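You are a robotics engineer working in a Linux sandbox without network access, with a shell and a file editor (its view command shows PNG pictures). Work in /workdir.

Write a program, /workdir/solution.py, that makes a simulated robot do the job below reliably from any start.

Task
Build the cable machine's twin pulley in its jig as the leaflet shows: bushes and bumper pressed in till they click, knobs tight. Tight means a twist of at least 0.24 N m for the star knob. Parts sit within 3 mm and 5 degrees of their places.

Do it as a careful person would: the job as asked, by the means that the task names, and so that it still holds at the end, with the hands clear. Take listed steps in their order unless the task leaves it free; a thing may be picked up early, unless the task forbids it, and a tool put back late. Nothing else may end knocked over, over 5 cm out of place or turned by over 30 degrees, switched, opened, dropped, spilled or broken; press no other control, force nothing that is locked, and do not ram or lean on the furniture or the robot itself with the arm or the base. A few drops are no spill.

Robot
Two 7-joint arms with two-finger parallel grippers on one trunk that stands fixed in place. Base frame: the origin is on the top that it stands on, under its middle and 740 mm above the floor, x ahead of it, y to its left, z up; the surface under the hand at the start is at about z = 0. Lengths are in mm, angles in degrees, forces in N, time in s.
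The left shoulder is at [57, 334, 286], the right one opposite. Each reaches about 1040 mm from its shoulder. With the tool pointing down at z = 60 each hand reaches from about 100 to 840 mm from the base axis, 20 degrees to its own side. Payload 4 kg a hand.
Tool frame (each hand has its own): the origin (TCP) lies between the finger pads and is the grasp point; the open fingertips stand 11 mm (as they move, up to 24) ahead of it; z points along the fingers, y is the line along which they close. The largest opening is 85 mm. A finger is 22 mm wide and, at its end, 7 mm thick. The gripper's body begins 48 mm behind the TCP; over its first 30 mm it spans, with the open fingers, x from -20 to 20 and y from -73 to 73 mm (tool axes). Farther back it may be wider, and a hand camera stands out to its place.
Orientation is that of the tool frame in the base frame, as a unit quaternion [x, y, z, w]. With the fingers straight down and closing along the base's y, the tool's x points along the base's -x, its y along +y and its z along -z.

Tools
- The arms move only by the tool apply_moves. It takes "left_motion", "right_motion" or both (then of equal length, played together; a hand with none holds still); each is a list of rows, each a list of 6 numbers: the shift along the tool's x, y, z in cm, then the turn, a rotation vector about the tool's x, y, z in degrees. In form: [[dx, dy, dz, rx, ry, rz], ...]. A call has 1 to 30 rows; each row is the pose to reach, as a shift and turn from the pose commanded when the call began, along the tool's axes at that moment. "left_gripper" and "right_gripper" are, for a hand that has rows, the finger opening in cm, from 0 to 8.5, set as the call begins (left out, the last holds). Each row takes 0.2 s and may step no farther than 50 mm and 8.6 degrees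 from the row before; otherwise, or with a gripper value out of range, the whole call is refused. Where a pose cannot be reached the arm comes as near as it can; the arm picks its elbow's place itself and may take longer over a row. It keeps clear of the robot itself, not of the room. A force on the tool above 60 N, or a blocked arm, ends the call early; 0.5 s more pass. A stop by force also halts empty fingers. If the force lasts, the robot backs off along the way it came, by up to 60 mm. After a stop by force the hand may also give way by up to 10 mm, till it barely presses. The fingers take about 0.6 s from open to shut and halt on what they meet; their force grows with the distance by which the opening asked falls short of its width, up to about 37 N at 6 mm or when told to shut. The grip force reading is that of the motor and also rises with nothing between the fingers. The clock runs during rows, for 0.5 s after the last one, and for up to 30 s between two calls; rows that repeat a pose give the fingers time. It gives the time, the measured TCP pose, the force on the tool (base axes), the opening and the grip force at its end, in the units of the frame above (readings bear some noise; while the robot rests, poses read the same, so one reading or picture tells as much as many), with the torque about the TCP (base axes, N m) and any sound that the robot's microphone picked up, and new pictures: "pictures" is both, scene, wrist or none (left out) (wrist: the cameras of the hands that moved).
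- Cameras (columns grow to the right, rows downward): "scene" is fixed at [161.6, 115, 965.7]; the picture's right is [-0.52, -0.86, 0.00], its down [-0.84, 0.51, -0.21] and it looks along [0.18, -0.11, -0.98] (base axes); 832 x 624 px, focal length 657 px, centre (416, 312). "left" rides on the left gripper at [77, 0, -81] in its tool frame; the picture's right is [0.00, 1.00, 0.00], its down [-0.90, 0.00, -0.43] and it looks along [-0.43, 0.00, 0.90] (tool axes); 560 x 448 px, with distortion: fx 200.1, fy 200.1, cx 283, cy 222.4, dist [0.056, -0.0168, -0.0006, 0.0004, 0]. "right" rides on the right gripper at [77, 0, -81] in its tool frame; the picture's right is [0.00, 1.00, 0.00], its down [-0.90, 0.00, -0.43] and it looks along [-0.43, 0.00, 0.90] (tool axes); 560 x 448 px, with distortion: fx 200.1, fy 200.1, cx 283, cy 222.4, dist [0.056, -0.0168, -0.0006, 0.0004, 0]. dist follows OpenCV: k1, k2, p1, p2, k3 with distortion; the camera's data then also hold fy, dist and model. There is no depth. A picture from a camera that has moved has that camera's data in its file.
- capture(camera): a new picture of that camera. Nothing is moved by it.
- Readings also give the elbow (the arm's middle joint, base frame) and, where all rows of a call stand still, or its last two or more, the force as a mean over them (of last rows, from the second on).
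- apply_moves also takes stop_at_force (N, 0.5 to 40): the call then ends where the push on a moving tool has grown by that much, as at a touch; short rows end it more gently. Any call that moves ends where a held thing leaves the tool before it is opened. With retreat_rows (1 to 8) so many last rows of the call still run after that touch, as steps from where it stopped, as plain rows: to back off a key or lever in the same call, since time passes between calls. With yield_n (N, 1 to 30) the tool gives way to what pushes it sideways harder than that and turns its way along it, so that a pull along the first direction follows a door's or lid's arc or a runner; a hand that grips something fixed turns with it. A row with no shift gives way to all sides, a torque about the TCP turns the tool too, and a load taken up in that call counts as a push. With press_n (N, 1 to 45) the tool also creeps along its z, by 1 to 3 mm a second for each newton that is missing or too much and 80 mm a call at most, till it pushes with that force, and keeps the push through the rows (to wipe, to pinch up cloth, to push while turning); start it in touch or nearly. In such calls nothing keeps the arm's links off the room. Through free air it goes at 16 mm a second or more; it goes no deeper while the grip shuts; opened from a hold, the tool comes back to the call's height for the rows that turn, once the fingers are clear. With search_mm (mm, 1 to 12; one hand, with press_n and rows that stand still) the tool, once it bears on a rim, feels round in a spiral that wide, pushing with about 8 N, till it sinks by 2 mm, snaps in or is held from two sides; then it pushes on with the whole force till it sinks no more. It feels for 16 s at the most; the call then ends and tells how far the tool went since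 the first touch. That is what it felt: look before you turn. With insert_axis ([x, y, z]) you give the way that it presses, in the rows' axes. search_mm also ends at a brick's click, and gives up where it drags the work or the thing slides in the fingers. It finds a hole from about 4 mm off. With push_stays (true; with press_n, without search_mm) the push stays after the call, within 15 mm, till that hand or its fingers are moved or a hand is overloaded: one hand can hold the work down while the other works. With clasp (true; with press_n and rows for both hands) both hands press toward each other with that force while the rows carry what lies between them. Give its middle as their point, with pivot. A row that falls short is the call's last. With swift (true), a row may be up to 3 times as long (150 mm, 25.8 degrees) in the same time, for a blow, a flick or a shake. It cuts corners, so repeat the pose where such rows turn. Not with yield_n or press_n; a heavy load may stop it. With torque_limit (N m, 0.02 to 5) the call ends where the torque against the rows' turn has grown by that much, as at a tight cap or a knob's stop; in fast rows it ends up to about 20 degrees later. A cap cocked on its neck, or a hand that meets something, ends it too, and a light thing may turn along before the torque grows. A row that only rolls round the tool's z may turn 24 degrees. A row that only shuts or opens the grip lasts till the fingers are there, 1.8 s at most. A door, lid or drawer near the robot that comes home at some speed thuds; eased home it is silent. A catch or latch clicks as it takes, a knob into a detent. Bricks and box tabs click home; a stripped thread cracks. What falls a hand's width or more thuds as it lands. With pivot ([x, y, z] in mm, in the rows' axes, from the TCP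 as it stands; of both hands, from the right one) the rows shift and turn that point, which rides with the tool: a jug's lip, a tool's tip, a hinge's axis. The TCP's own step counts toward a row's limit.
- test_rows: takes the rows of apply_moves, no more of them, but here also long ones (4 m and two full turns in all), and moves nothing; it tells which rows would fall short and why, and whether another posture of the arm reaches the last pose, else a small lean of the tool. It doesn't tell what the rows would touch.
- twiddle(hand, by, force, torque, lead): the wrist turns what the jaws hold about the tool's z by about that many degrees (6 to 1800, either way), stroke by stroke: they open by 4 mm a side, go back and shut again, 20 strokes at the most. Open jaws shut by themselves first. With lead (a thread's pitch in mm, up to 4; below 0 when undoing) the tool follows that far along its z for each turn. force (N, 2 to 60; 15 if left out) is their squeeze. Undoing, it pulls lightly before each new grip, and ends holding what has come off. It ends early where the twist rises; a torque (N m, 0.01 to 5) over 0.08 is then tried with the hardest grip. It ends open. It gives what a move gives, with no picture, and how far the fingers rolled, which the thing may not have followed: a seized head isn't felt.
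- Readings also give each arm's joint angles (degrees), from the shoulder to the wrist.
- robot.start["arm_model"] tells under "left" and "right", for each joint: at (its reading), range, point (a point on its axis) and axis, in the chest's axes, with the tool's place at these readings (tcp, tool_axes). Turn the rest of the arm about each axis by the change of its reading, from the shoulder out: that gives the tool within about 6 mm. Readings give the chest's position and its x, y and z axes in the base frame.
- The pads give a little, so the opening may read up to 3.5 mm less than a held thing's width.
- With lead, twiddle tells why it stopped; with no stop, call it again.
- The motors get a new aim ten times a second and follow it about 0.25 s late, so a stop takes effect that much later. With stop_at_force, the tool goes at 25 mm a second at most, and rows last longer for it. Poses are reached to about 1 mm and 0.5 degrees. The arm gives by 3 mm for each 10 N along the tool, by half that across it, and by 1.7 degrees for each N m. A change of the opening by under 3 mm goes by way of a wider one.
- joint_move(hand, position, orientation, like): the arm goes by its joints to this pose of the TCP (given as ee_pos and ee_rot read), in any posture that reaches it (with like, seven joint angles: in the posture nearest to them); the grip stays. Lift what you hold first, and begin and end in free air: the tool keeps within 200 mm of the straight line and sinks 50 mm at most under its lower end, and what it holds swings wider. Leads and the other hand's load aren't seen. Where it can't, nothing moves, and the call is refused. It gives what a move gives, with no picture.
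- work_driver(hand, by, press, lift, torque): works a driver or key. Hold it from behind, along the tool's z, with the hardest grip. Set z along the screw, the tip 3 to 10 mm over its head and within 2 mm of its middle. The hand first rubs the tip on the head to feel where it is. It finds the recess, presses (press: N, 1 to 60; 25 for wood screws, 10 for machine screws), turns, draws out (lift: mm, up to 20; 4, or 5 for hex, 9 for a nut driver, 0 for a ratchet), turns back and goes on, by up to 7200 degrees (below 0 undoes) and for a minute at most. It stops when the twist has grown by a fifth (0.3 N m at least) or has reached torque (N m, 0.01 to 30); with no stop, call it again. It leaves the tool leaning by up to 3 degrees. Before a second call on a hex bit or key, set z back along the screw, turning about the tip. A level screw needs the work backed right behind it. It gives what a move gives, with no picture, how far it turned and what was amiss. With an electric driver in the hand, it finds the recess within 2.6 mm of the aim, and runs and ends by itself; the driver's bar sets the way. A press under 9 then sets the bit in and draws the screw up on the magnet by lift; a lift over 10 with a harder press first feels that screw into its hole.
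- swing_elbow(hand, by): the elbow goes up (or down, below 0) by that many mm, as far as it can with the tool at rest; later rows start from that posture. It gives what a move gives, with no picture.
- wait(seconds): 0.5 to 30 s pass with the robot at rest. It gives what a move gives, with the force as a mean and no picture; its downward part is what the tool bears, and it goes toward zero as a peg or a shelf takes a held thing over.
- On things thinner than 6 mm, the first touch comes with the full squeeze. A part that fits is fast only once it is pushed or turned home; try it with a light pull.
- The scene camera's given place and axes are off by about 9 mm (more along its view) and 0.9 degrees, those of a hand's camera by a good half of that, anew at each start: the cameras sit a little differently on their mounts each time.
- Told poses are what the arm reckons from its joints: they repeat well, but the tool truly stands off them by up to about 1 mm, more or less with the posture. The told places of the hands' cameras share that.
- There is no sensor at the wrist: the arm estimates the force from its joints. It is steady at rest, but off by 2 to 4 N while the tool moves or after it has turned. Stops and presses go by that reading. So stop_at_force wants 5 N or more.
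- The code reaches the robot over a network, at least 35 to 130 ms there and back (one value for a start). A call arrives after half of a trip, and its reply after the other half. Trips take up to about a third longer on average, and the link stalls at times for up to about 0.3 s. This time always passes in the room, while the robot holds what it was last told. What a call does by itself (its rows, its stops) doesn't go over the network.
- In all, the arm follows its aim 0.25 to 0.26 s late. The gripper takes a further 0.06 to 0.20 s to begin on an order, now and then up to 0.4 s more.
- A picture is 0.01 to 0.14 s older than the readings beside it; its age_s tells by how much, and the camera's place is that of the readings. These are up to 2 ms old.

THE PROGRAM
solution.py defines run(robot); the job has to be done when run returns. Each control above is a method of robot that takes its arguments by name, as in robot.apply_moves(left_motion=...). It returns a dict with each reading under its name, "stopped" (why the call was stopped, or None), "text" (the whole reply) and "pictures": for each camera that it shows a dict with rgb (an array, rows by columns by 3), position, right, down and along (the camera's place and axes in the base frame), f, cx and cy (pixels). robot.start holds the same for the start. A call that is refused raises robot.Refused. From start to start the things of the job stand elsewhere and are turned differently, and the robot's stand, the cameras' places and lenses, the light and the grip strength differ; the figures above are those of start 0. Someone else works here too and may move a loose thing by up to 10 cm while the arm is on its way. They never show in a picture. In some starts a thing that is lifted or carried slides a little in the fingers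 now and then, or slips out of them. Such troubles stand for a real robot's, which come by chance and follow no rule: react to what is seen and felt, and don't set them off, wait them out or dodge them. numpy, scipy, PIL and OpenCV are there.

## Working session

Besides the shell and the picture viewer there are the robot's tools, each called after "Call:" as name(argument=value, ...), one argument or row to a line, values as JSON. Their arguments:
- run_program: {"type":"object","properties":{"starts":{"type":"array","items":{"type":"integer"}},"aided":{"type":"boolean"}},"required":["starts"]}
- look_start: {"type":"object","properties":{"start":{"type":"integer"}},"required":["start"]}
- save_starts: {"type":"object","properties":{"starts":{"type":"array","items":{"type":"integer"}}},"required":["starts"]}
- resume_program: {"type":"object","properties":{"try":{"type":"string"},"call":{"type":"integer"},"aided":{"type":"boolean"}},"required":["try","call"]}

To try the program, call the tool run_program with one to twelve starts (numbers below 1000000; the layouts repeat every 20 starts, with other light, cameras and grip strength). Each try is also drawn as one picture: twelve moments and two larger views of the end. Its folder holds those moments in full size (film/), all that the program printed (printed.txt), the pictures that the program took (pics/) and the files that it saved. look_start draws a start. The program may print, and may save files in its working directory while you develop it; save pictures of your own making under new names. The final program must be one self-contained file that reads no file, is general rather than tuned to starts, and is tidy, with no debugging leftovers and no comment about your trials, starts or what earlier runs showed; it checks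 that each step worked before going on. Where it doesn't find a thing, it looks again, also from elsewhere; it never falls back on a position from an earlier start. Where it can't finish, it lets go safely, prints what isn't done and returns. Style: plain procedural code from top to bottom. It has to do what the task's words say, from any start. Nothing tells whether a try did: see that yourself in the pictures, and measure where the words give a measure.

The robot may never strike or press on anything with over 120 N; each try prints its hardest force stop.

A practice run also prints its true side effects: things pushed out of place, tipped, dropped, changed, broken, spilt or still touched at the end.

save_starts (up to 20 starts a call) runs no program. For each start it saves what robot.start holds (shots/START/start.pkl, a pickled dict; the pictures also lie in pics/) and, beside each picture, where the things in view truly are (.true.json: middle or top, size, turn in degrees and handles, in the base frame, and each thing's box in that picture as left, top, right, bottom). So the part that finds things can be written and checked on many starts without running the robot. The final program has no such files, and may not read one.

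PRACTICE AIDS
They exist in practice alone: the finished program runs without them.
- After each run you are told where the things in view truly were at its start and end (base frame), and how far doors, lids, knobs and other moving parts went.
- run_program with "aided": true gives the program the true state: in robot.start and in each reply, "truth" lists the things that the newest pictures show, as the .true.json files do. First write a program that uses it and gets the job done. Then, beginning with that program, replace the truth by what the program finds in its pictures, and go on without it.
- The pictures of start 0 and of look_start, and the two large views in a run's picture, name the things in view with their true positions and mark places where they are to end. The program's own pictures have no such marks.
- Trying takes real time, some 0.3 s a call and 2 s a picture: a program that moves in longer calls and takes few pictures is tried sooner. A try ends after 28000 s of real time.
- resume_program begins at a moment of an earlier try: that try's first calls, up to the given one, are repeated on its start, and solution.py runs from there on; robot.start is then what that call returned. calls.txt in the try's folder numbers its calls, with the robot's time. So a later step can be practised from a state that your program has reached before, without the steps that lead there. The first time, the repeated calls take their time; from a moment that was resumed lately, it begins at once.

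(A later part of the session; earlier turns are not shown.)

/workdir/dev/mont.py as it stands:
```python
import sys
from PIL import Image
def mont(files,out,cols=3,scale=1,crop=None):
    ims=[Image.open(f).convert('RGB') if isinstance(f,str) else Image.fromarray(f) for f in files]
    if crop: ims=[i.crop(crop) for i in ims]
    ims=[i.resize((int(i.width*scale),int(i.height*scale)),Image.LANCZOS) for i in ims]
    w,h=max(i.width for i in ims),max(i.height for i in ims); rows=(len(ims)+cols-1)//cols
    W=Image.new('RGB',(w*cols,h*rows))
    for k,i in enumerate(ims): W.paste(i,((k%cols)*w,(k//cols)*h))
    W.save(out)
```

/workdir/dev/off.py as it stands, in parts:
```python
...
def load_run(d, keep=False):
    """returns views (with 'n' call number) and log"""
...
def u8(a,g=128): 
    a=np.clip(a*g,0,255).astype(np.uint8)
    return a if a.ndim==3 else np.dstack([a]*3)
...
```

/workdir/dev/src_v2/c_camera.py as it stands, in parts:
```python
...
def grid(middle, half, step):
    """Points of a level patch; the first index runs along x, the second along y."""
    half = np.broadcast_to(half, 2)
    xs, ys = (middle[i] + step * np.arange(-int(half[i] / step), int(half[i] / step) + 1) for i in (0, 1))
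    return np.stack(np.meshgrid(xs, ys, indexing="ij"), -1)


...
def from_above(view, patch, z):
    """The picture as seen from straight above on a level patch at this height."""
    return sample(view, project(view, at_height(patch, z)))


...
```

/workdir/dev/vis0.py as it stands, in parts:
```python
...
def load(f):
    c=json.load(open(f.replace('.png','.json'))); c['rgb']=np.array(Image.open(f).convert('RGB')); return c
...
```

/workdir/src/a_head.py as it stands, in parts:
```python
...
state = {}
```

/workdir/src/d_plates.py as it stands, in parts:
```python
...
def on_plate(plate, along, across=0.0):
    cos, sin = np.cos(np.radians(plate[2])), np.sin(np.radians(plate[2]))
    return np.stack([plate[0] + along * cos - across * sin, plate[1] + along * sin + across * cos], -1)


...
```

```bash
cd /workdir; cat src/h_handle.py src/i_fit.py
```

```text
# ---------------------------------------------------------------- picking up and putting down
# What a hand holds is noted with "foot", the point on which it is to rest, in the tool's frame,
# and with "pitch", the tool's lean at which it rests so.

def hands_for(*points):
    """The hands that may reach these points with the fingers straight down, the better one first."""
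    def stretch(hand):
        return max(abs(from_shoulder(hand, point) - 460) for point in points)
    return sorted((hand for hand in SIDE if all(235 < from_shoulder(hand, point) < 720 for point in points)),
                  key=lambda hand: stretch(hand) - 60 * (hand == state["working"]))


def strain(hand, goal):
    """How awkward a pose is for the arm; infinite where it isn't worth trying."""
    wrist = goal[:3] - 280 * tool_axes(*goal[3:])[:, 2]
    own, other = from_shoulder(hand, wrist), from_shoulder(OTHER[hand], wrist)
    if not 235 < own < 720 or other < 130:
        return np.inf
    return (max(abs(own - 470) - 130, 0) + max(200 - other, 0)) / 12 + abs(goal[3] - SIDE[hand] * 90) / 30 + abs(goal[4]) / 8


def yaws_at(hand, point):
    """The yaws at which the wrist is well within its range there."""
    return azimuth(hand, point) + SIDE[hand] * np.arange(30.0, 295.0, 8.0)


def working_yaw(hand, plate):
    """The yaw at which the fingers close across a plate."""
    return SIDE[hand] * 90 + wrap(plate[2] - 90, 180)


def heading_of(part):
    return np.degrees(np.arctan2(part["axis"][1], part["axis"][0]))


def grasp_yaws(hand, part, pitch):
    """A lying part is grasped across its axis; to be stood up, with the fingers leaning toward its foot."""
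    yaws = yaws_at(hand, part["place"])
    if not lying(part):
        return yaws
    one_way = pitch == TURNING_PITCH and not like_ends(part["kind"])
    across = heading_of(part) + np.arange(-540, 541, 360 if one_way else 180)
    return across[(across >= yaws.min()) & (across <= yaws.max())]


def next_foot(part, yaw, pitch):
    """The point on which a part will rest when it is put down from this grasp, and the tool's lean then."""
    size = PARTS[part["kind"]]
    middle = np.r_[part["place"], middle_height(part["kind"], part["axis"])]
    if pitch != TURNING_PITCH:
        return raised(middle, 0), pitch
    if lying(part):
        return middle - lying_axis(part["kind"], yaw + 180) * size["height"] / 2, pitch + 90 - size.get("tilt", 0)
    return middle + about_z(yaw)[:, 0] * size["width"] / 2, pitch + 90


def grasp_pose(part, yaw, pitch):
    """Where the tool is when it holds a part, so that the fingers clear the bench then and at the putting down."""
    size, axes, lean = PARTS[part["kind"]], tool_axes(yaw, pitch), abs(np.sin(np.radians(pitch)))
    point = next_foot(part, yaw, pitch)[0]
    if pitch == TURNING_PITCH:
        point = point - about_z(yaw)[:, 0] * (np.clip(size["grip"], 3, 7) if lying(part) else 3)
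        aside, height = -11.0, 2 + 22 * lean
    else:
        aside = -6.0 * np.clip(pitch / 20, -1, 1)
        height = max(size["grip"] * upright(part), 2 + (11 - abs(aside)) * lean)
    return np.r_[raised(point, height) - axes @ [aside, 0, tip_reach(size["width"])], yaw, pitch]


def in_sight(room, tool_pose, point):
    """Whether nothing stands between the camera and this point."""
    eye = tool_pose[:3] + tool_axes(*tool_pose[3:]) @ CAMERA_MOUNT
    return room_at(room, point + np.linspace(0.02, 1, 40)[:, None] * (eye - point) + 2 * UP).min() > 6


def plan_grasp(part, target):
    """A hand, a grasp, an opening and a path to it: one that rights a fallen part, else straight down, else leaning."""
    size, room, tried = PARTS[part["kind"]], free_room(part), list(part.get("failed", []))
    hands = dict.fromkeys(hands_for(part["place"], target) + hands_for(part["place"]) + list(SIDE))
    for pitches in [[TURNING_PITCH]] * (not upright(part)) + [[0], [15, -15, 28, -25], [42, 55]]:
        for hand in hands:
            options = []
            for goal in [grasp_pose(part, yaw, pitch) for pitch in pitches for yaw in grasp_yaws(hand, part, pitch)]:
                for opening in (size["width"] + 16, size["width"] + 8):
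                    gap = clearance(room, [goal], opening)
                    if gap > 2 and strain(hand, goal) < np.inf:
                        seen = in_sight(room, goal + [0, 0, 70, 0, 0], np.r_[part["place"], extent(part)[1]])
                        options.append((min(gap, 14) + opening / 3 + 20 * seen - strain(hand, goal), goal, opening))
            limit = len(tried) + 4
            for _, goal, opening in sorted(options, key=lambda option: -option[0]):
                if len(tried) < limit and all(name != hand or np.abs(goal - other)[3:].max() > 12 for name, other in tried):
                    tried.append((hand, goal))
                    use(hand)
                    path = route(hand, raised(goal, 150), room, opening, goal)
                    if path:
                        return hand, goal, opening, path
    return None


def close_on(hand, width):
    """Shuts the fingers; true if they then hold something of about this width."""
    move(hand, pose(hand), opening=0, rest=1)
    return width - 8 < reading(hand, "opening") < width + 4


def note_held(hand, kind, foot, pitch, yaw):
    place, axes = tool(hand)
    state["held"] = {"kind": kind, "hand": hand, "foot": axes.T @ (foot - place) * [1, 0, 1], "pitch": pitch, "yaw": yaw,
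                     "opening": reading(hand, "opening"), "view": look(hand)}


def still_held():
    held = state["held"]
    if held and reading(held["hand"], "opening") < held["opening"] - 8:
        log('LOST', held["kind"], pose(held["hand"]), state["reply"]["text"][:200])
        state.update(held=None, lost_at=pose(held["hand"])[:2])
    return state["held"] is not None


def let_go(hand, opening, z=150.0):
    move(hand, pose(hand), opening=opening, rest=1)
    move(hand, raised(pose(hand), max(z, pose(hand)[2])))
    state["held"] = None


def forget(part):
    state["loose"] = [other for other in state["loose"] if other is not part]


def look_for(view, part):
    """Corrects a part's place from a close look; where it has gone from there, looks for it round about."""
    if upright(part):
        place, score = pinpoint([view], part["kind"], part["place"])
    else:
        score, place = match_shape([view], part["kind"], part["axis"], part["place"], 5)
    log('look', part["kind"], part["place"], place, score)
    if score > (0.26 if upright(part) else 0.2):
        part["place"] = place
        return True
    patch = grid(part["place"], 150, 1.0)
    others = [other["place"] for other in state["loose"] if other is not part]
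    spots = [place for _, place in peaks(likeness([view], part["kind"], patch), patch, 0.4)
             if not on_jig(place) and not on_cover(place, -6) and all(np.linalg.norm(place - other) > 10 for other in others)]
    log('moved', spots)
    if spots and upright(part):
        part["place"] = spots[0]
    else:
        forget(part)
        state["lost_at"] = part["place"]
    return False


def grasp(hand, part, goal, opening):
    """Goes down over a part and shuts the fingers on it; true if they then hold it."""
    above = goal + [0, 0, 27 if upright(part) else 40, 0, 0]
    move(hand, above, rest=1)
    settle(hand, above)
    stopped = move(hand, goal, step=5, stop_at_force=8)["stopped"]
    if stopped or not arrived(hand, goal) or not close_on(hand, PARTS[part["kind"]]["width"]):
        log('grasp failed', state["reply"]["text"][:300])
        let_go(hand, opening)
        return False
    turn = wrap(SIDE[hand] * 60 + 180 - heading_of(part)) if lying(part) and goal[4] != TURNING_PITCH else 0
    note_held(hand, part["kind"], *next_foot(part, *goal[3:]), goal[3] + turn)
    state["held"]["upright"] = upright(part)
    log('closed', reading(hand, "opening"), pose(hand), state["held"]["foot"], truth(part["kind"], goal))
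    forget(part)
    move(hand, raised(pose(hand), goal[2] + 90), step=25)
    return still_held()


def pick_up(part, target):
    """Grasps and lifts a part; true if it is then in the hand."""
    plan = plan_grasp(part, target)
    if plan is None and "cover" not in state["fitted"] and on_cover(part["place"], 15):
        shift_cover(-np.sign(plate_coordinates(state["supports"], part["place"])[0]))
        plan = plan_grasp(part, target)
    if plan is None:
        raise RuntimeError(f"no way to reach the {part['kind']}")
    hand, goal, opening, path = plan
    way_back = [*path[::-1], pose(hand)]
    log('plan', hand, goal, opening, len(path))
    move(hand, *path, goal + [0, 0, 70, 0, 0], opening=opening, rest=2)
    if not arrived(hand, goal + [0, 0, 70, 0, 0]):
        log('NOT ARRIVED', pose(hand))
        part.setdefault("failed", []).append((hand, goal))
        state["working"] = None
        return False
    if look_for(look(hand), part):
        goal = grasp_pose(part, *goal[3:])
        if not grasp(hand, part, goal, opening):
            part["misses"] = part.get("misses", 0) + 1
            if part["misses"] > 1:
                part.setdefault("failed", []).append((hand, goal))
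    if goal[4]:
        move(hand, *way_back, step=35)
    return still_held()


def holding_at(point, z, yaw):
    """The pose at which the held thing has its foot at this point and height."""
    held = state["held"]
    return np.r_[np.r_[point[:2], z] - tool_axes(yaw, held["pitch"]) @ held["foot"], yaw, held["pitch"]]


def set_down(hand, goal):
    """Lowers the held thing until it bears on what is under it."""
    move(hand, goal + [0, 0, 18, 0, 0], step=30, rest=1)
    if still_held():
        settle(hand, goal + [0, 0, 18, 0, 0])
        move(hand, goal - [0, 0, 1, 0, 0], step=3, stop_at_force=5)
    return still_held()


def put_down():
    """Sets the held part on a free spot within easy reach."""
    held, room = state["held"], free_room()
    hand, opening = held["hand"], PARTS[held["kind"]]["width"] + 12
    spots = BENCH[::8, ::8].reshape(-1, 2)
    merit = np.minimum(room[0, ::8, ::8].ravel(), 70) - np.linalg.norm(spots - pose(hand)[:2], axis=1) / 12
    easy = (np.abs(np.linalg.norm(spots - SHOULDER[hand][:2], axis=1) - 400) < 110) & (spots[:, 0] > 170)
    easy &= (spots[:, 0] < state["frame"][0] + 40) & (np.abs(spots[:, 1] - state["frame"][1]) < 330)
    for spot in spots[np.argsort(-(merit - 1000 * ~easy))[:60:3]]:
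        goals = [holding_at(spot, 0, yaw) for yaw in yaws_at(hand, spot)[::2]]
        goals = [goal for goal in goals if strain(hand, goal) < np.inf and clearance(room, [goal], opening) > 6]
        goals.sort(key=lambda goal: strain(hand, goal) + abs(wrap(goal[3] - held["yaw"])) / (60 if held["pitch"] else 10))
        for goal in goals[:4:2]:
            path = route(hand, goal + [0, 0, 90, 0, 0], room, opening, goal)
            if not path:
                continue
            way_back = [*path[::-1], pose(hand)]
            log('put down', goal, len(path))
            move(hand, *path, step=30)
            if arrived(hand, path[-1]) and set_down(hand, goal):
                log('  bears', pose(hand) - goal)
                let_go(hand, opening, path[-1][2])
                if held["upright"]:
                    state["loose"].append({"kind": held["kind"], "place": spot, "axis": UP})
                if goal[4]:
                    move(hand, *way_back)
                if not held["upright"]:
                    examine(spot)
                return
            move(hand, *way_back)
            if not still_held():
                return
    raise RuntimeError(f"no free spot for the {held['kind']}")


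def search(kind):
    """Looks for a missing part: once more, then from elsewhere, then under each end of the cover."""
    for trial in range(2 if "cover" in state["fitted"] else 4):
        if trial >= 2:
            shift_cover(1 if trial == 2 else -1)
        survey(elsewhere=trial == 1)
        if kind not in missing():
            return
    raise RuntimeError(f"a {kind} is nowhere to be seen")


def fetch(kind, target):
    """Ends with such a part upright in a hand that points straight down and reaches the target."""
    for _ in range(12):
        if kind in missing():
            search(kind)
        parts = [part for part in state["loose"] if part["kind"] == kind]
        part = min(parts, key=lambda part: np.linalg.norm(part["place"] - target) + 1000 * upright(part))
        if pick_up(part, target):
            held = state["held"]
            if held["upright"] and held["pitch"] == 0 and held["hand"] in hands_for(target):
                return
            put_down()
    raise RuntimeError(f"the {kind} can't be picked up")


def look_at_cover(hand):
    """Corrects the cover's place from a close look; gives the height of its underside, or None if it isn't there."""
    view = look(hand)
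    fits = [(*fit_plate(view, "cover", state["cover"], (z, z + COVER["height"]), (14, 8, 4, 2.5, 2)), z)
            for z in (PLATE_HEIGHTS["cover"][0], 0.0)]
    cover, share, underside = max(fits, key=lambda fit: fit[1])
    log('cover', state["cover"], fits)
    if share < 0.72:
        return None
    state["cover"] = cover
    return underside


def find_cover():
    for elsewhere in (False, True):
        stand_ready()
        cover = spot_plate(bench_views(elsewhere), "cover", 15)
        if cover is not None:
            state["cover"] = cover
            return
    raise RuntimeError("the cover is nowhere to be seen")


def fetch_cover():
    """Grasps the cover across its middle and lifts it."""
    opening = COVER["width"] + 8
    for _ in range(5):
        hand = (hands_for(state["cover"], state["frame"]) or hands_for(state["frame"]))[0]
        use(hand)
        path = route(hand, np.r_[state["cover"][:2], 130, working_yaw(hand, state["cover"]), 0], free_room("cover"), opening)
        if path is None:
            break
        move(hand, *path, opening=opening, rest=2)
        underside = look_at_cover(hand)
        if underside is None:
            find_cover()
            continue
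        cover = state["cover"]
        goal = np.r_[cover[:2], max(underside + COVER["grip"], 1) + tip_reach(COVER["width"]), working_yaw(hand, cover), 0]
        move(hand, goal + [0, 0, 18, 0, 0], rest=1)
        settle(hand, goal + [0, 0, 18, 0, 0])
        if move(hand, goal, step=5, stop_at_force=8)["stopped"] or not close_on(hand, COVER["width"]):
            let_go(hand, opening)
            continue
        note_held(hand, "cover", np.r_[cover[:2], underside], 0, goal[3])
        move(hand, raised(pose(hand), goal[2] + 80), step=20)
        if still_held():
            return
    raise RuntimeError("the cover can't be picked up")


def lay_cover(along):
    """Lays the held cover on its supports, so far along them from their middle."""
    hand, middle = state["held"]["hand"], on_plate(state["supports"], along)
    goal = holding_at(middle, PLATE_HEIGHTS["cover"][0], working_yaw(hand, state["supports"]))
    move(hand, raised(goal, pose(hand)[2]), step=20)
    if set_down(hand, goal):
        state["cover"] = np.r_[middle, state["supports"][2]]
        let_go(hand, COVER["width"] + 8)


def shift_cover(way):
    """Moves the cover along its supports, to bare what lies under one of its ends."""
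    fetch_cover()
    lay_cover(30 * way)


# ---------------------------------------------------------------- fitting the parts

def foot_height():
    place, axes = tool(state["held"]["hand"])
    return (place + axes @ state["held"]["foot"])[2]


def top_face(view, slide):
    """The edges on the held thing's top, supposing that it has slid so far down in the fingers."""
    held = state["held"]
    size = PARTS.get(held["kind"], COVER)
    disc = grid((0, 0), size["width"] / 2 + 2, 0.5)
    points = view["tool_place"] + (at_height(disc, slide - size["height"]) + held["foot"]) @ view["tool_axes"].T
    edges = edge_directions(sample(view, project(view, points))[0], 0.5)
    edges = edges[np.linalg.norm(disc, axis=-1) < (7 if held["kind"] == "cover" else size["width"] / 2 + 0.5)].ravel()
    return edges / np.linalg.norm(edges)


def allow_for_slide():
    """Compares the held thing with the picture taken as it was grasped."""
    held = state["held"]
    view, before, slides = look(held["hand"]), top_face(held["view"], 0), np.arange(-5, 16, 0.5)
    match = np.array([before @ top_face(view, slide) for slide in slides])
    log('  slide', slides[match.argmax()], match.max(), match[np.abs(slides) <= 1].max(), pose(held["hand"]), held["foot"], truth(held["kind"], pose(held["hand"])))
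    if match.max() > max(match[np.abs(slides) <= 1].max() + 0.08, 0.35):
        held.update(foot=held["foot"] + [0, 0, slides[match.argmax()]], view=view)


def thread_on(aim):
    """Lowers the held thing onto its post, feeling for the hole where it meets something; true once it is down."""
    hand, kind = state["held"]["hand"], state["held"]["kind"]
    release = PARTS.get(kind, COVER)["release"]
    far_enough = 42 if kind == "bush" else release + 1.5
    for searching in (False, True, False, True, False):
        if searching:
            reply = call("apply_moves", **{f"{hand}_motion": [[0] * 6] * 2}, press_n=8, search_mm=4)
            aim = np.r_[pose(hand)[:2], aim[2:]]
        else:
            reply = move(hand, raised(aim, pose(hand)[2] + release - 1.5 - foot_height()), step=3.5, stop_at_force=6)
        log('  search' if searching else '  lower', round(foot_height(), 1), (reply["stopped"] or "")[28:70], pose(hand) - aim, reading(hand, "opening"))
        if not still_held():
            return False
        if foot_height() > far_enough:
            allow_for_slide()
        if foot_height() < far_enough or "snap" in reply["text"]:
            return True
    return False


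def press_on(hand, kind, post, force):
    """Presses with the fingertips on a part's top, astride its post; gives how far above its seat it then is."""
    size = PARTS.get(kind, COVER)
    opening = size["bore"] + 2.5
    seated = np.r_[post, size["seat"] + size["height"] + tip_reach(opening), working_yaw(hand, state["frame_for"][hand]), 0]
    above = raised(seated, max(max(POSTS.values()), size["release"] + size["height"] + 8) + 4 + tip_reach(opening))
    move(hand, raised(pose(hand), above[2]))
    move(hand, above, opening=opening, rest=2)
    settle(hand, above)
    reply = move(hand, seated - [0, 0, 3 + force / 3, 0, 0], step=3, stop_at_force=force)
    excess = pose(hand)[2] - seated[2]
    log('  press', round(excess, 1), "snap" in reply["text"], (reply["stopped"] or "")[28:70], reading(hand, "ft_force"))
    move(hand, raised(pose(hand), above[2]))
    return excess


def centre_wheel(hand, post):
    """Grips a wheel on its axle from two directions, so that its bore lines up with the bush."""
    size = PARTS["wheel"]
    z, opening = size["seat"] + 10 + tip_reach(size["width"]), size["width"] + 14
    for turn in (-40, 40):
        goal = np.r_[post, z, working_yaw(hand, state["frame_for"][hand]) + turn, 0]
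        move(hand, raised(goal, z + 45), opening=opening, rest=2)
        settle(hand, raised(goal, z + 45))
        if not move(hand, goal, step=5, stop_at_force=8)["stopped"]:
            close_on(hand, size["width"])
        let_go(hand, opening, z + 45)


def twists(hand, start, opening):
    """Turns clockwise from a pose in small steps with the fingers at this opening, and reads the twist after each."""
    move(hand, start)
    settle(hand, start)
    call("apply_moves", **{f"{hand}_motion": [[0] * 6] * 2, f"{hand}_gripper": opening / 10})
    found = [call("apply_moves", **{f"{hand}_motion": [[0, 0, 0, 0, 0, 4]]})[f"{hand}_ft_torque"][2] for _ in range(28)]
    call("apply_moves", **{f"{hand}_motion": [[0] * 6] * 2, f"{hand}_gripper": (PARTS["knob"]["width"] + 16) / 10})
    return np.array(found)


def tighten(hand, post):
    """Screws a knob down, then turns on with a light grip that slips before the thread is overloaded,
    and measures the twist. False if no knob is on the post."""
    size = PARTS["knob"]
    opening, z = size["width"] + 16, size["seat"] + 6 + tip_reach(size["width"])
    start = np.r_[post, z, azimuth(hand, post) + SIDE[hand] * 160 + 110, 0]
    move(hand, pose(hand), opening=opening, rest=1)
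    move(hand, np.r_[post, z + size["release"] - size["seat"] - 1, pose(hand)[3], 0], rest=1)
    if not close_on(hand, size["width"]):
        return False
    strength, twist = reading(hand, "finger_force"), 0.0
    for squeeze in (16, 18, 20, 22, 25):
        for _ in range(4 if twist < 0.2 else 0):
            reply = call("twiddle", hand=hand, by=1080, force=15, torque=KNOB_TORQUE, lead=KNOB_PITCH)
            log('  twiddle', round(pose(hand)[2] - z, 1), reply.get("fingers rolled"), reply["stopped"])
            if reply["stopped"]:
                break
        move(hand, pose(hand), opening=opening, rest=1)
        idle = twists(hand, start, opening)
        found = twists(hand, start, size["width"] - 0.8 - 6 * squeeze / strength) - idle
        twist = np.sort(found)[-3:].mean()
        log('  twist', squeeze, strength, twist, (100 * found).round().astype(int))
        log('  knob', look(hand) and truth("knob", post))
        if twist > (KNOB_TIGHT + KNOB_TORQUE) / 2:
            return True
    raise RuntimeError("the knob doesn't get tight")


def seen_in_place(hand, kind, post):
    """Whether a picture shows the thing's edges where they belong."""
    view, size = look(hand), PARTS.get(kind, COVER)
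    if kind == "cover":
        cover, share = fit_plate(view, "cover", state["frame_for"][hand], (size["seat"], size["seat"] + size["height"]), (3, 2))
        log('  seen', cover, share, truth(kind, post))
        return share > 0.75 and np.linalg.norm(cover[:2] - post) < 3
    patch = grid(post, size["width"] / 2 + 16, 0.5)
    edges = part_scores([view], kind, patch, size["seat"])[0]
    log('  seen', edges[np.linalg.norm(patch - post, axis=-1) < 2.5].max(), truth(kind, post))
    return edges[np.linalg.norm(patch - post, axis=-1) < 2.5].max() > 0.3


def press_home(hand, kind, post, force):
    """Presses a part down to its seat; false if there is none on the post."""
    excess = press_on(hand, kind, post, force)
    if kind == "bush" and excess > 2.5:
        centre_wheel(hand, post)
        excess = press_on(hand, kind, post, force)
    if excess > 2.5:
        raise RuntimeError(f"the {kind} is stuck on its post")
    return excess > -2.5


def put_back():
    if state["held"]["kind"] == "cover":
        lay_cover(0)
    else:
        put_down()


def fit(kind, along):
    """Puts the held thing on its post; false if it has to be fetched anew."""
    size, hand = PARTS.get(kind, COVER), state["held"]["hand"]
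    frame = state["frame_for"][hand]
    post, yaw = on_plate(frame, along), working_yaw(hand, frame)
    top = max(POSTS.values()) if kind == "cover" else POSTS[along]
    path = route(hand, holding_at(post, 92, yaw), free_room(), size["width"], holding_at(post, size["release"], yaw))
    if path:
        move(hand, *path, step=35, rest=1)
    if not path or not arrived(hand, path[-1]):
        if still_held():
            put_back()
        state["working"] = None
        return False
    down = still_held()
    if down:
        allow_for_slide()
        aim = holding_at(post, top + 8, yaw)
        move(hand, aim, step=10, rest=1)
        settle(hand, aim)
        down = still_held() and thread_on(aim)
    if still_held() and not down:
        move(hand, raised(pose(hand), aim[2] + 20), step=8)
        if still_held():
            put_back()
            return False
    state["held"] = None
    if kind == "knob":
        down = tighten(hand, post)
    let_go(hand, size["width"] + (16 if kind == "knob" else 9), pose(hand)[2] + size["height"] - size["grip"] + 14)
    if kind in ("bush", "bumper"):
        down = press_home(hand, kind, post, 38)
    elif kind != "knob":
        move(hand, raised(pose(hand), 150), rest=2)
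        down = down and seen_in_place(hand, kind, post) or press_home(hand, kind, post, 8)
    move(hand, raised(pose(hand), 150))
    if kind == "knob":
        state["working"] = None
    log('after', down)
    return down


def build():
    stand_ready()
    find_jig()
    views = bench_views()
    calibrate_cameras(views)
    take_stock(views)
    log('stock', missing(), [(p["kind"], p["place"].round().tolist()) for p in state["loose"]])
    for kind, along in STEPS:
        log('====', kind, along, state["reply"]["time_s"])
        for _ in range(4):
            if kind == "cover":
                fetch_cover()
            else:
                fetch(kind, on_plate(state["frame"], along))
            if fit(kind, along):
                break
        else:
            raise RuntimeError(f"the {kind} won't go on")
        state["wanted"].remove(kind)
        state["fitted"].append(kind)


def stand_clear():
    """Sets down what is still held and takes both hands away from the work."""
    if still_held():
        hand = state["held"]["hand"]
        move(hand, raised(pose(hand), 20), step=5, stop_at_force=5)
        let_go(hand, reading(hand, "opening") + 10)
    stand_ready()


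def run(robot):
    state.update(robot=robot, reply=robot.start, working=None, held=None, lost_at=None,
                 loose=[], fitted=[], wanted=[kind for kind, _ in STEPS], frame_for={},
                 offset={hand: np.zeros(3) for hand in SIDE}, mount={hand: np.zeros(6) for hand in SIDE})
    for stage in (build, stand_clear):
        try:
            stage()
        except (RuntimeError, robot.Refused) as trouble:
            print(f"Stopped: {trouble}.")
    if state["wanted"]:
        print(f"Not fitted: {', '.join(state['wanted'])}.")
```

```bash
cd /workdir; cat dev/rec.py dev/off.py; ls runs | tail -30; ls shots | head -30
```

```text
# ---- development wrapper
import pickle as _pk, traceback as _tb
_LOG = []
_TRUTH = []
_NAME = {'short spacer':'short spacer','wheel':'pulley wheel','bush':'brass bush','guard':'cable guard','long spacer':'long spacer','knob':'star knob','bumper':'rubber bumper','cover':'cover plate'}
def log(*a):
    open('log.txt', 'a').write('[%d] ' % (len(_LOG) - 1) + ' '.join(str(round(x, 2) if isinstance(x, float) else x) for x in a).replace('\n', ' | ') + '\n')
def truth(kind, near):
    T = [t for t in _TRUTH if t['name'] == _NAME[kind]]
    if not T: return None
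    t = min(T, key=lambda t: np.hypot(t['centre'][0] - near[0], t['centre'][1] - near[1]))
    return t['centre'], t['foot_top_z'], t['tilt'], t['yaw']
class _Rec:
    def __init__(s, r): s.r = r; s.start = r.start; s.Refused = r.Refused
    def __getattr__(s, n):
        f = getattr(s.r, n)
        def g(**k):
            r = f(**k)
            if r.get('pictures') and 'truth' in r: _TRUTH[:] = r['truth']
            _LOG.append((n, k, {a: b for a, b in r.items() if a != 'pictures'}, {c: {a: b for a, b in p.items() if a != 'rgb'} for c, p in r.get('pictures', {}).items()}))
            if 'heard' in r.get('text', '') : log('   HEARD', r['text'][r['text'].index('heard'):][:60].split('\n')[0])
            if 'out of reach' in r.get('text', '') and n != 'test_rows': log('   OUT OF REACH', n, r['text'][:200])
            if r.get('stopped') and n == 'apply_moves' and 'stop_at_force' not in k and 'press_n' not in k: log('   STOPPED', r['stopped'])
            return r
        return g
_run = run
def run(robot):
    np.set_printoptions(suppress=True, linewidth=200, precision=1)
    _LOG.append(('start', {}, {a: b for a, b in robot.start.items() if a != 'pictures'}, {}))
    try: _run(_Rec(robot))
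    except Exception: print(_tb.format_exc())
    finally:
        _pk.dump(_LOG, open('log.pkl', 'wb'))
        _pk.dump({k: v for k, v in state.items() if k not in ('robot', 'reply', 'held')}, open('state.pkl', 'wb'))
"""offline harness: loads src/*.py, gives views of a run"""
import glob, json, pickle, sys, os
import numpy as np
from PIL import Image
sys.path.insert(0,'/workdir/dev')
from mont import mont
np.set_printoptions(suppress=True,linewidth=200,precision=2)
for f in sorted(glob.glob('/workdir/src/*.py')): exec(compile(open(f).read(),f,'exec'))
def reset():
    state.update(bleed={},offset={h:np.zeros(3) for h in SIDE}, mount={h:np.zeros(6) for h in SIDE})
def load_run(d, keep=False):
    """returns views (with 'n' call number) and log"""
    if not keep: reset()
    log=pickle.load(open(d+'/log.pkl','rb'))
    files=sorted(f for f in glob.glob(d+'/pics/*.png') if not os.path.basename(f).startswith('000') and 'scene' not in f)
    files.sort(key=lambda f:(int(os.path.basename(f).split('_')[0]),f))
    views=[]; k=0
    for i,(n,kw,r,p) in enumerate(log):
        if 'left_ee_pos' in r: state['reply']=r
        for h in sorted(p):
            if h=='scene': continue
            pic=dict(p[h]); pic['rgb']=np.array(Image.open(files[k]).convert('RGB'))
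            v=as_view(h,pic); v['file']=files[k]; v['rgb']=pic['rgb']; v['i']=i; v['truth']=r.get('truth',[]); v['opening']=reading(h,'opening'); k+=1
            views.append(v)
    return views,log
def truth_of(views):
    T={}
    for v in views:
        for t in v['truth']: T[(t['name'],tuple(t['centre']))]=t
    return [T[k] for k in sorted(T)]
def u8(a,g=128): 
    a=np.clip(a*g,0,255).astype(np.uint8)
    return a if a.ndim==3 else np.dstack([a]*3)
RUNS=['runs/008_start18']+['runs/009_start%d'%i for i in (2,6,7,9,11,12,15)]
def log(*a): print(*a)
015_start2
015_start3
015_start4
015_start5
015_start7
015_start8
015_start9
016_start17
017_start1
017_start17
017_start18
017_start19
017_start2
017_start3
017_start5
017_start9
018_start20
018_start21
018_start22
018_start23
018_start24
018_start25
018_start26
018_start27
018_start28
018_start29
019_start19
020_start19
021_start19
022_start19
0
1
10
11
12
13
14
15
16
17
18
19
2
3
4
5
6
7
8
9
```

View /workdir/start0/pics/000_scene.png

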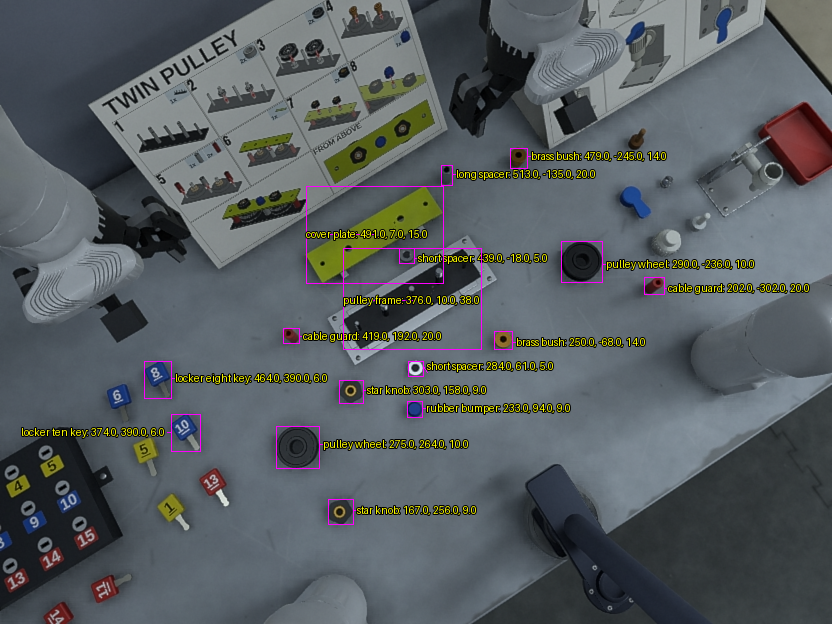

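```bash
cd /workdir; cat dev/t27.py; echo ------; cat dev/exp.py; echo ------; cat dev/t_spot.py; nproc; cp -r src dev/src_v3
```

```text
exec(open('/workdir/dev/off.py').read())
d='runs/018_start27'
S=pickle.load(open(d+'/state.pkl','rb')); state.update(S)
part=[p for p in state['loose'] if p['kind']=='guard'][0]; print(part,[(p['kind'],p['place']) for p in state['loose']])
room=free_room(part)
for hand in SIDE:
  for pitch in (28,42,55,65,75):
    r=[(round(float(clearance(room,[grasp_pose(part,y,pitch)],23.5)),1),round(y),round(strain(hand,grasp_pose(part,y,pitch)),1)) for y in yaws_at(hand,part['place'])]
    print(hand,pitch,sorted(r)[::-1][:3])
g=grasp_pose(part,0,55); P=g[:3]+gripper_points(23.5)@tool_axes(*g[3:]).T; c=room_at(room,P); print(g,[(P[i].round(),c[i]) for i in np.argsort(c)[:4]])
im=np.dstack([state['leaflets']/268*255, state['clutter']*200, (room[0]<0)*200]).astype(np.uint8)
views,L=load_run(d); state.update(S)
patch=grid((90,0),(130,130),0.5)
ims=[u8(from_above(v,patch,20)[0])[::-1,::-1] for v in views[2:4]]
m=cv2.resize(im[15:146,255:386][::-1,::-1],(521,521),interpolation=0)
views29,_=load_run('runs/018_start29')
top=np.hstack([m]+ims); bot=np.hstack([v['rgb'] for v in views29[:2]]); bot=cv2.resize(bot,(top.shape[1],int(448*top.shape[1]/1120)))
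Image.fromarray(np.vstack([top,bot])).save('v/m.png')
------

# ---- experiment: drops
def which_start(robot):
    for n in range(20):
        s = _pk.load(open('/workdir/shots/%d/start.pkl' % n, 'rb'))
        if np.allclose(s['left_ee_pos'], robot.start['left_ee_pos'], atol=0.5) and np.allclose(s['right_ee_pos'], robot.start['right_ee_pos'], atol=0.5): return n
_DROPS = {1: ['knob', 'bumper', 'guard'], 3: ['bush', 'knob', 'bumper'], 4: ['bumper', 'knob', 'long spacer'], 2: ['bush', 'guard', 'bumper'], 5: ['long spacer', 'knob', 'bush'], 8: ['guard', 'bush', 'knob']}
_build = build
def build():
    n = which_start(state['robot']); log('START', n)
    if n not in _DROPS: return _build()
    stand_ready(); find_jig(); views = bench_views(); calibrate_cameras(views); take_stock(views)
    rng = np.random.default_rng(n)
    for kind in _DROPS[n]:
        log('====', kind, state["reply"]["time_s"])
        target = state['frame'][:2]
        try:
            fetch(kind, target)
            hand = state['held']['hand']; p = pose(hand)
            way = unit(state["frame"][:2] * [0.5, 1] - p[:2]); w = PARTS[kind]['width']
            if kind in ('knob',):
                move(hand, p + np.r_[way * 36, 0, 0, 0], opening=w + 4, step=9, rest=2)
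            else:
                q = p + np.r_[way * 20, -35, 0, 0]; q[4] = rng.uniform(50, 70)
                if reachable(hand, p + [0, 0, 0, 0, q[4]], q) and clearance(free_room(), [q], 60) > 5: move(hand, p + [0, 0, 0, 0, q[4]], q)
                move(hand, pose(hand), opening=w + 10, rest=3)
                move(hand, raised(pose(hand), 160), np.r_[p[:2], 160, p[3], 0])
            move(hand, pose(hand), opening=0, rest=2); still_held(); look(hand); log('DROP', kind, truth(kind, p))
            while kind in missing() or not all(upright(q) for q in state['loose']):
                fetch(kind, target); log('RECOVERED', state["reply"]["time_s"], truth(kind, pose(state['held']['hand'])))
                put_down()
        except RuntimeError as e:
            log('FAILED', e)
            if state['held']: return
            state['wanted'].remove(kind)
------
exec(open('/workdir/dev/off.py').read())
import re
def first_views(d,n):
    reset()
    log=pickle.load(open(d+'/log.pkl','rb'))
    files=sorted(f for f in glob.glob(d+'/pics/*.png') if not os.path.basename(f).startswith('000') and 'scene' not in f)
    files.sort(key=lambda f:(int(os.path.basename(f).split('_')[0]),f))
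    V=[]
    for i,(nm,kw,r,p) in enumerate(log):
        if 'left_ee_pos' in r: state['reply']=r
        for h in sorted(p):
            pic=dict(p[h]); pic['rgb']=np.array(Image.open(files[len(V)]).convert('RGB')); V.append(as_view(h,pic))
            if len(V)==n: return V
def scores(views,name,z,mode):
    patch = grid((400, 0), (400, 560), 4.0)
    total, count = 0.0, 0.0
    for view in views:
        colours, clear = from_above(view, patch, z)
        if name=='frame' and mode: e=np.clip((0.85-colours.max(-1))/0.25,-1,1)
        else: e=2 * tint(colours, "dark" if name == "frame" else "lime") - 1
        total, count = total + e * clear, count + clear
    evidence = (total / np.maximum(count, 1)).astype(np.float32)
    S=[]
    for heading in range(0, 180, 3):
        along, across = np.abs(np.moveaxis(plate_coordinates(np.array([0, 0, heading]), grid((0, 0), 130, 4.0)), -1, 0))
        inside = (along < PLATE[0] / 2) & (across < PLATE[1] / 2)
        border = (along < PLATE[0] / 2 + 18) & (across < PLATE[1] / 2 + 18) & ~inside
        S.append(cv2.filter2D(evidence, -1, (inside / inside.sum() - border / border.sum()).astype(np.float32) / 2))
    return patch,np.max(S,0)
for d in sorted(glob.glob('runs/01[478]*')):
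    S=pickle.load(open(d+'/state.pkl','rb')); fr=S['frame'][:2]; cv=fr+[110,0]
    if '29' in d: fr=np.array([276,-90.]); cv=fr+[110,0]
    if '29' in d: continue
    V=first_views(d,10)[2:]; out=[]
    for name,z,c,mode in (('cover',15,cv,0),('frame',10,fr,1)):
        P,S=scores(V,name,z,mode); r=np.linalg.norm(P-c,axis=-1); near=np.linalg.norm(P-cv,axis=-1)<260
        out.append('%.2f/%.2f/%.2f'%(S[r<20].max(),S[r>110].max(),S[(r>110)&near].max()))
    print(d[5:],*out)
2
```

```bash
cd /workdir; grep -n -A12 "LOST" runs/018_start22/log.txt | cut -c1-260 | head -50; cat dev/calls.py
```

```text
19:[81] LOST short spacer [276.4   4.5 118.1  90.2  -0. ] time_s: 144.1 | left_ee_pos: [275.8, 4.0, 117.5] | left_ee_rot: [0.708, -0.706, -0.001, 0.001] | left_ft_force: [1.5, 1.4, -1.9] | left_ft_torque: [-0.24, 0.35, -0.04] | left_opening: 0.0 | left_finger_
20-[90]   press -6.0 False  [-2.2, 0.0, 1.8]
21-[92] after False
22-[107] survey ['short spacer'] [[488.0, -284.0], [527.0, -294.0], [724.0, 414.0], [745.0, 475.0]]
23-[118]    STOPPED stopped in row 24 (left hand): the force on the tool passed its limit at 65 N (the readings are from after the stop); the commanded pose is now the measured one
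24-[121]    STOPPED stopped in row 5 (left hand): the force on the tool passed its limit at 62 N (the readings are from after the stop); the commanded pose is now the measured one
25-[124]    STOPPED stopped in row 6 (left hand): the force on the tool passed its limit at 63 N (the readings are from after the stop); the commanded pose is now the measured one
26-[125] identify [724.3 414.3] [(0.06, 'short spacer', array([0., 0., 1.])), (0.04, 'short spacer', array([-0.2,  1. ,  0. ])), (0.04, 'short spacer', array([0.9, 0.3, 0. ])), (0.04, 'short spacer', array([-0.9,  0.5,  0. ]))] [712.3 412.3] None
27-[130]    STOPPED stopped in row 3 (left hand): the force on the tool passed its limit at 60 N (the readings are from after the stop); the commanded pose is now the measured one
28-[133]    STOPPED stopped in row 3 (left hand): the force on the tool passed its limit at 68 N (the readings are from after the stop); the commanded pose is now the measured one
29-[136]    STOPPED stopped in row 3 (left hand): the force on the tool passed its limit at 60 N (the readings are from after the stop); the commanded pose is now the measured one
import pickle,sys,numpy as np,re
from scipy.spatial.transform import Rotation
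L=pickle.load(open(sys.argv[1]+'/log.pkl','rb')); h=sys.argv[2]
for rng in sys.argv[3:]:
  a,b=map(int,rng.split('-'))
  for i in range(a,b+1):
    n,k,r,p=L[i]
    o={x.replace(h+'_',''):(len(y) if 'motion' in x else y) for x,y in k.items() if x not in('hand','position','orientation','like')}
    if h+'_ee_pos' not in r:
        print(i,n,o,r.get('text','')[:int(170)].replace('\n',' ') if n=='test_rows' else ''); continue
    A=Rotation.from_quat(r[h+'_ee_rot']).as_matrix()
    print(i,n[:7],' '.join(f'{x[:4]}={y}' for x,y in o.items()),r[h+'_ee_pos'],'yaw %.0f p %.0f'%(np.degrees(np.arctan2(-A[0,1],A[1,1])),np.degrees(np.arctan2(A[2,0],-A[2,2]))),'F',r[h+'_ft_force'],'T',r[h+'_ft_torque'][2],'w',r[h+'_opening'],(r.get('stopped') or '')[-60:] if n!='apply_moves' else (r.get('stopped') or '')[28:75],*re.findall('heard: .*',r['text']), np.round(r[h+'_joint angles']).astype(int).tolist() if 'J' in sys.argv[0]+str(__import__('os').environ.get('J','')) else '')
```

```bash
cd /workdir; cat > dev/t_stand.py <<'E'
exec(open('/workdir/dev/off.py').read())
d='runs/018_start20'
S=pickle.load(open(d+'/state.pkl','rb'))
views,L=load_run(d); state.update(S)
print(len(views), state['frame'], state['supports'])
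g=grid((0,0),(70,130),0.4)
patch=on_plate(state['supports'], g[...,1], g[...,0])
ims=[]
for v in views[-8:]:
    print(v['i'], v['place'].round())
for k,z in ((-7,0),(-7,12),(-1,0),(-1,12)):
    ims.append(u8(from_above(views[k],patch,z)[0]))
Image.fromarray(np.vstack([np.hstack(ims[:2]),np.hstack(ims[2:])])).save('v/m.png')
E
python3 dev/t_stand.py
```

```text
79 [375.54  11.32  89.99] [490.79   8.19  89.76]
451 [184. 331. 180.]
458 [183. 331. 108.]
462 [376. 135. 200.]
544 [404. 129. 164.]
552 [234. 171. 177.]
559 [234. 171. 107.]
563 [376.  89. 199.]
569 [376.  88. 172.]
```

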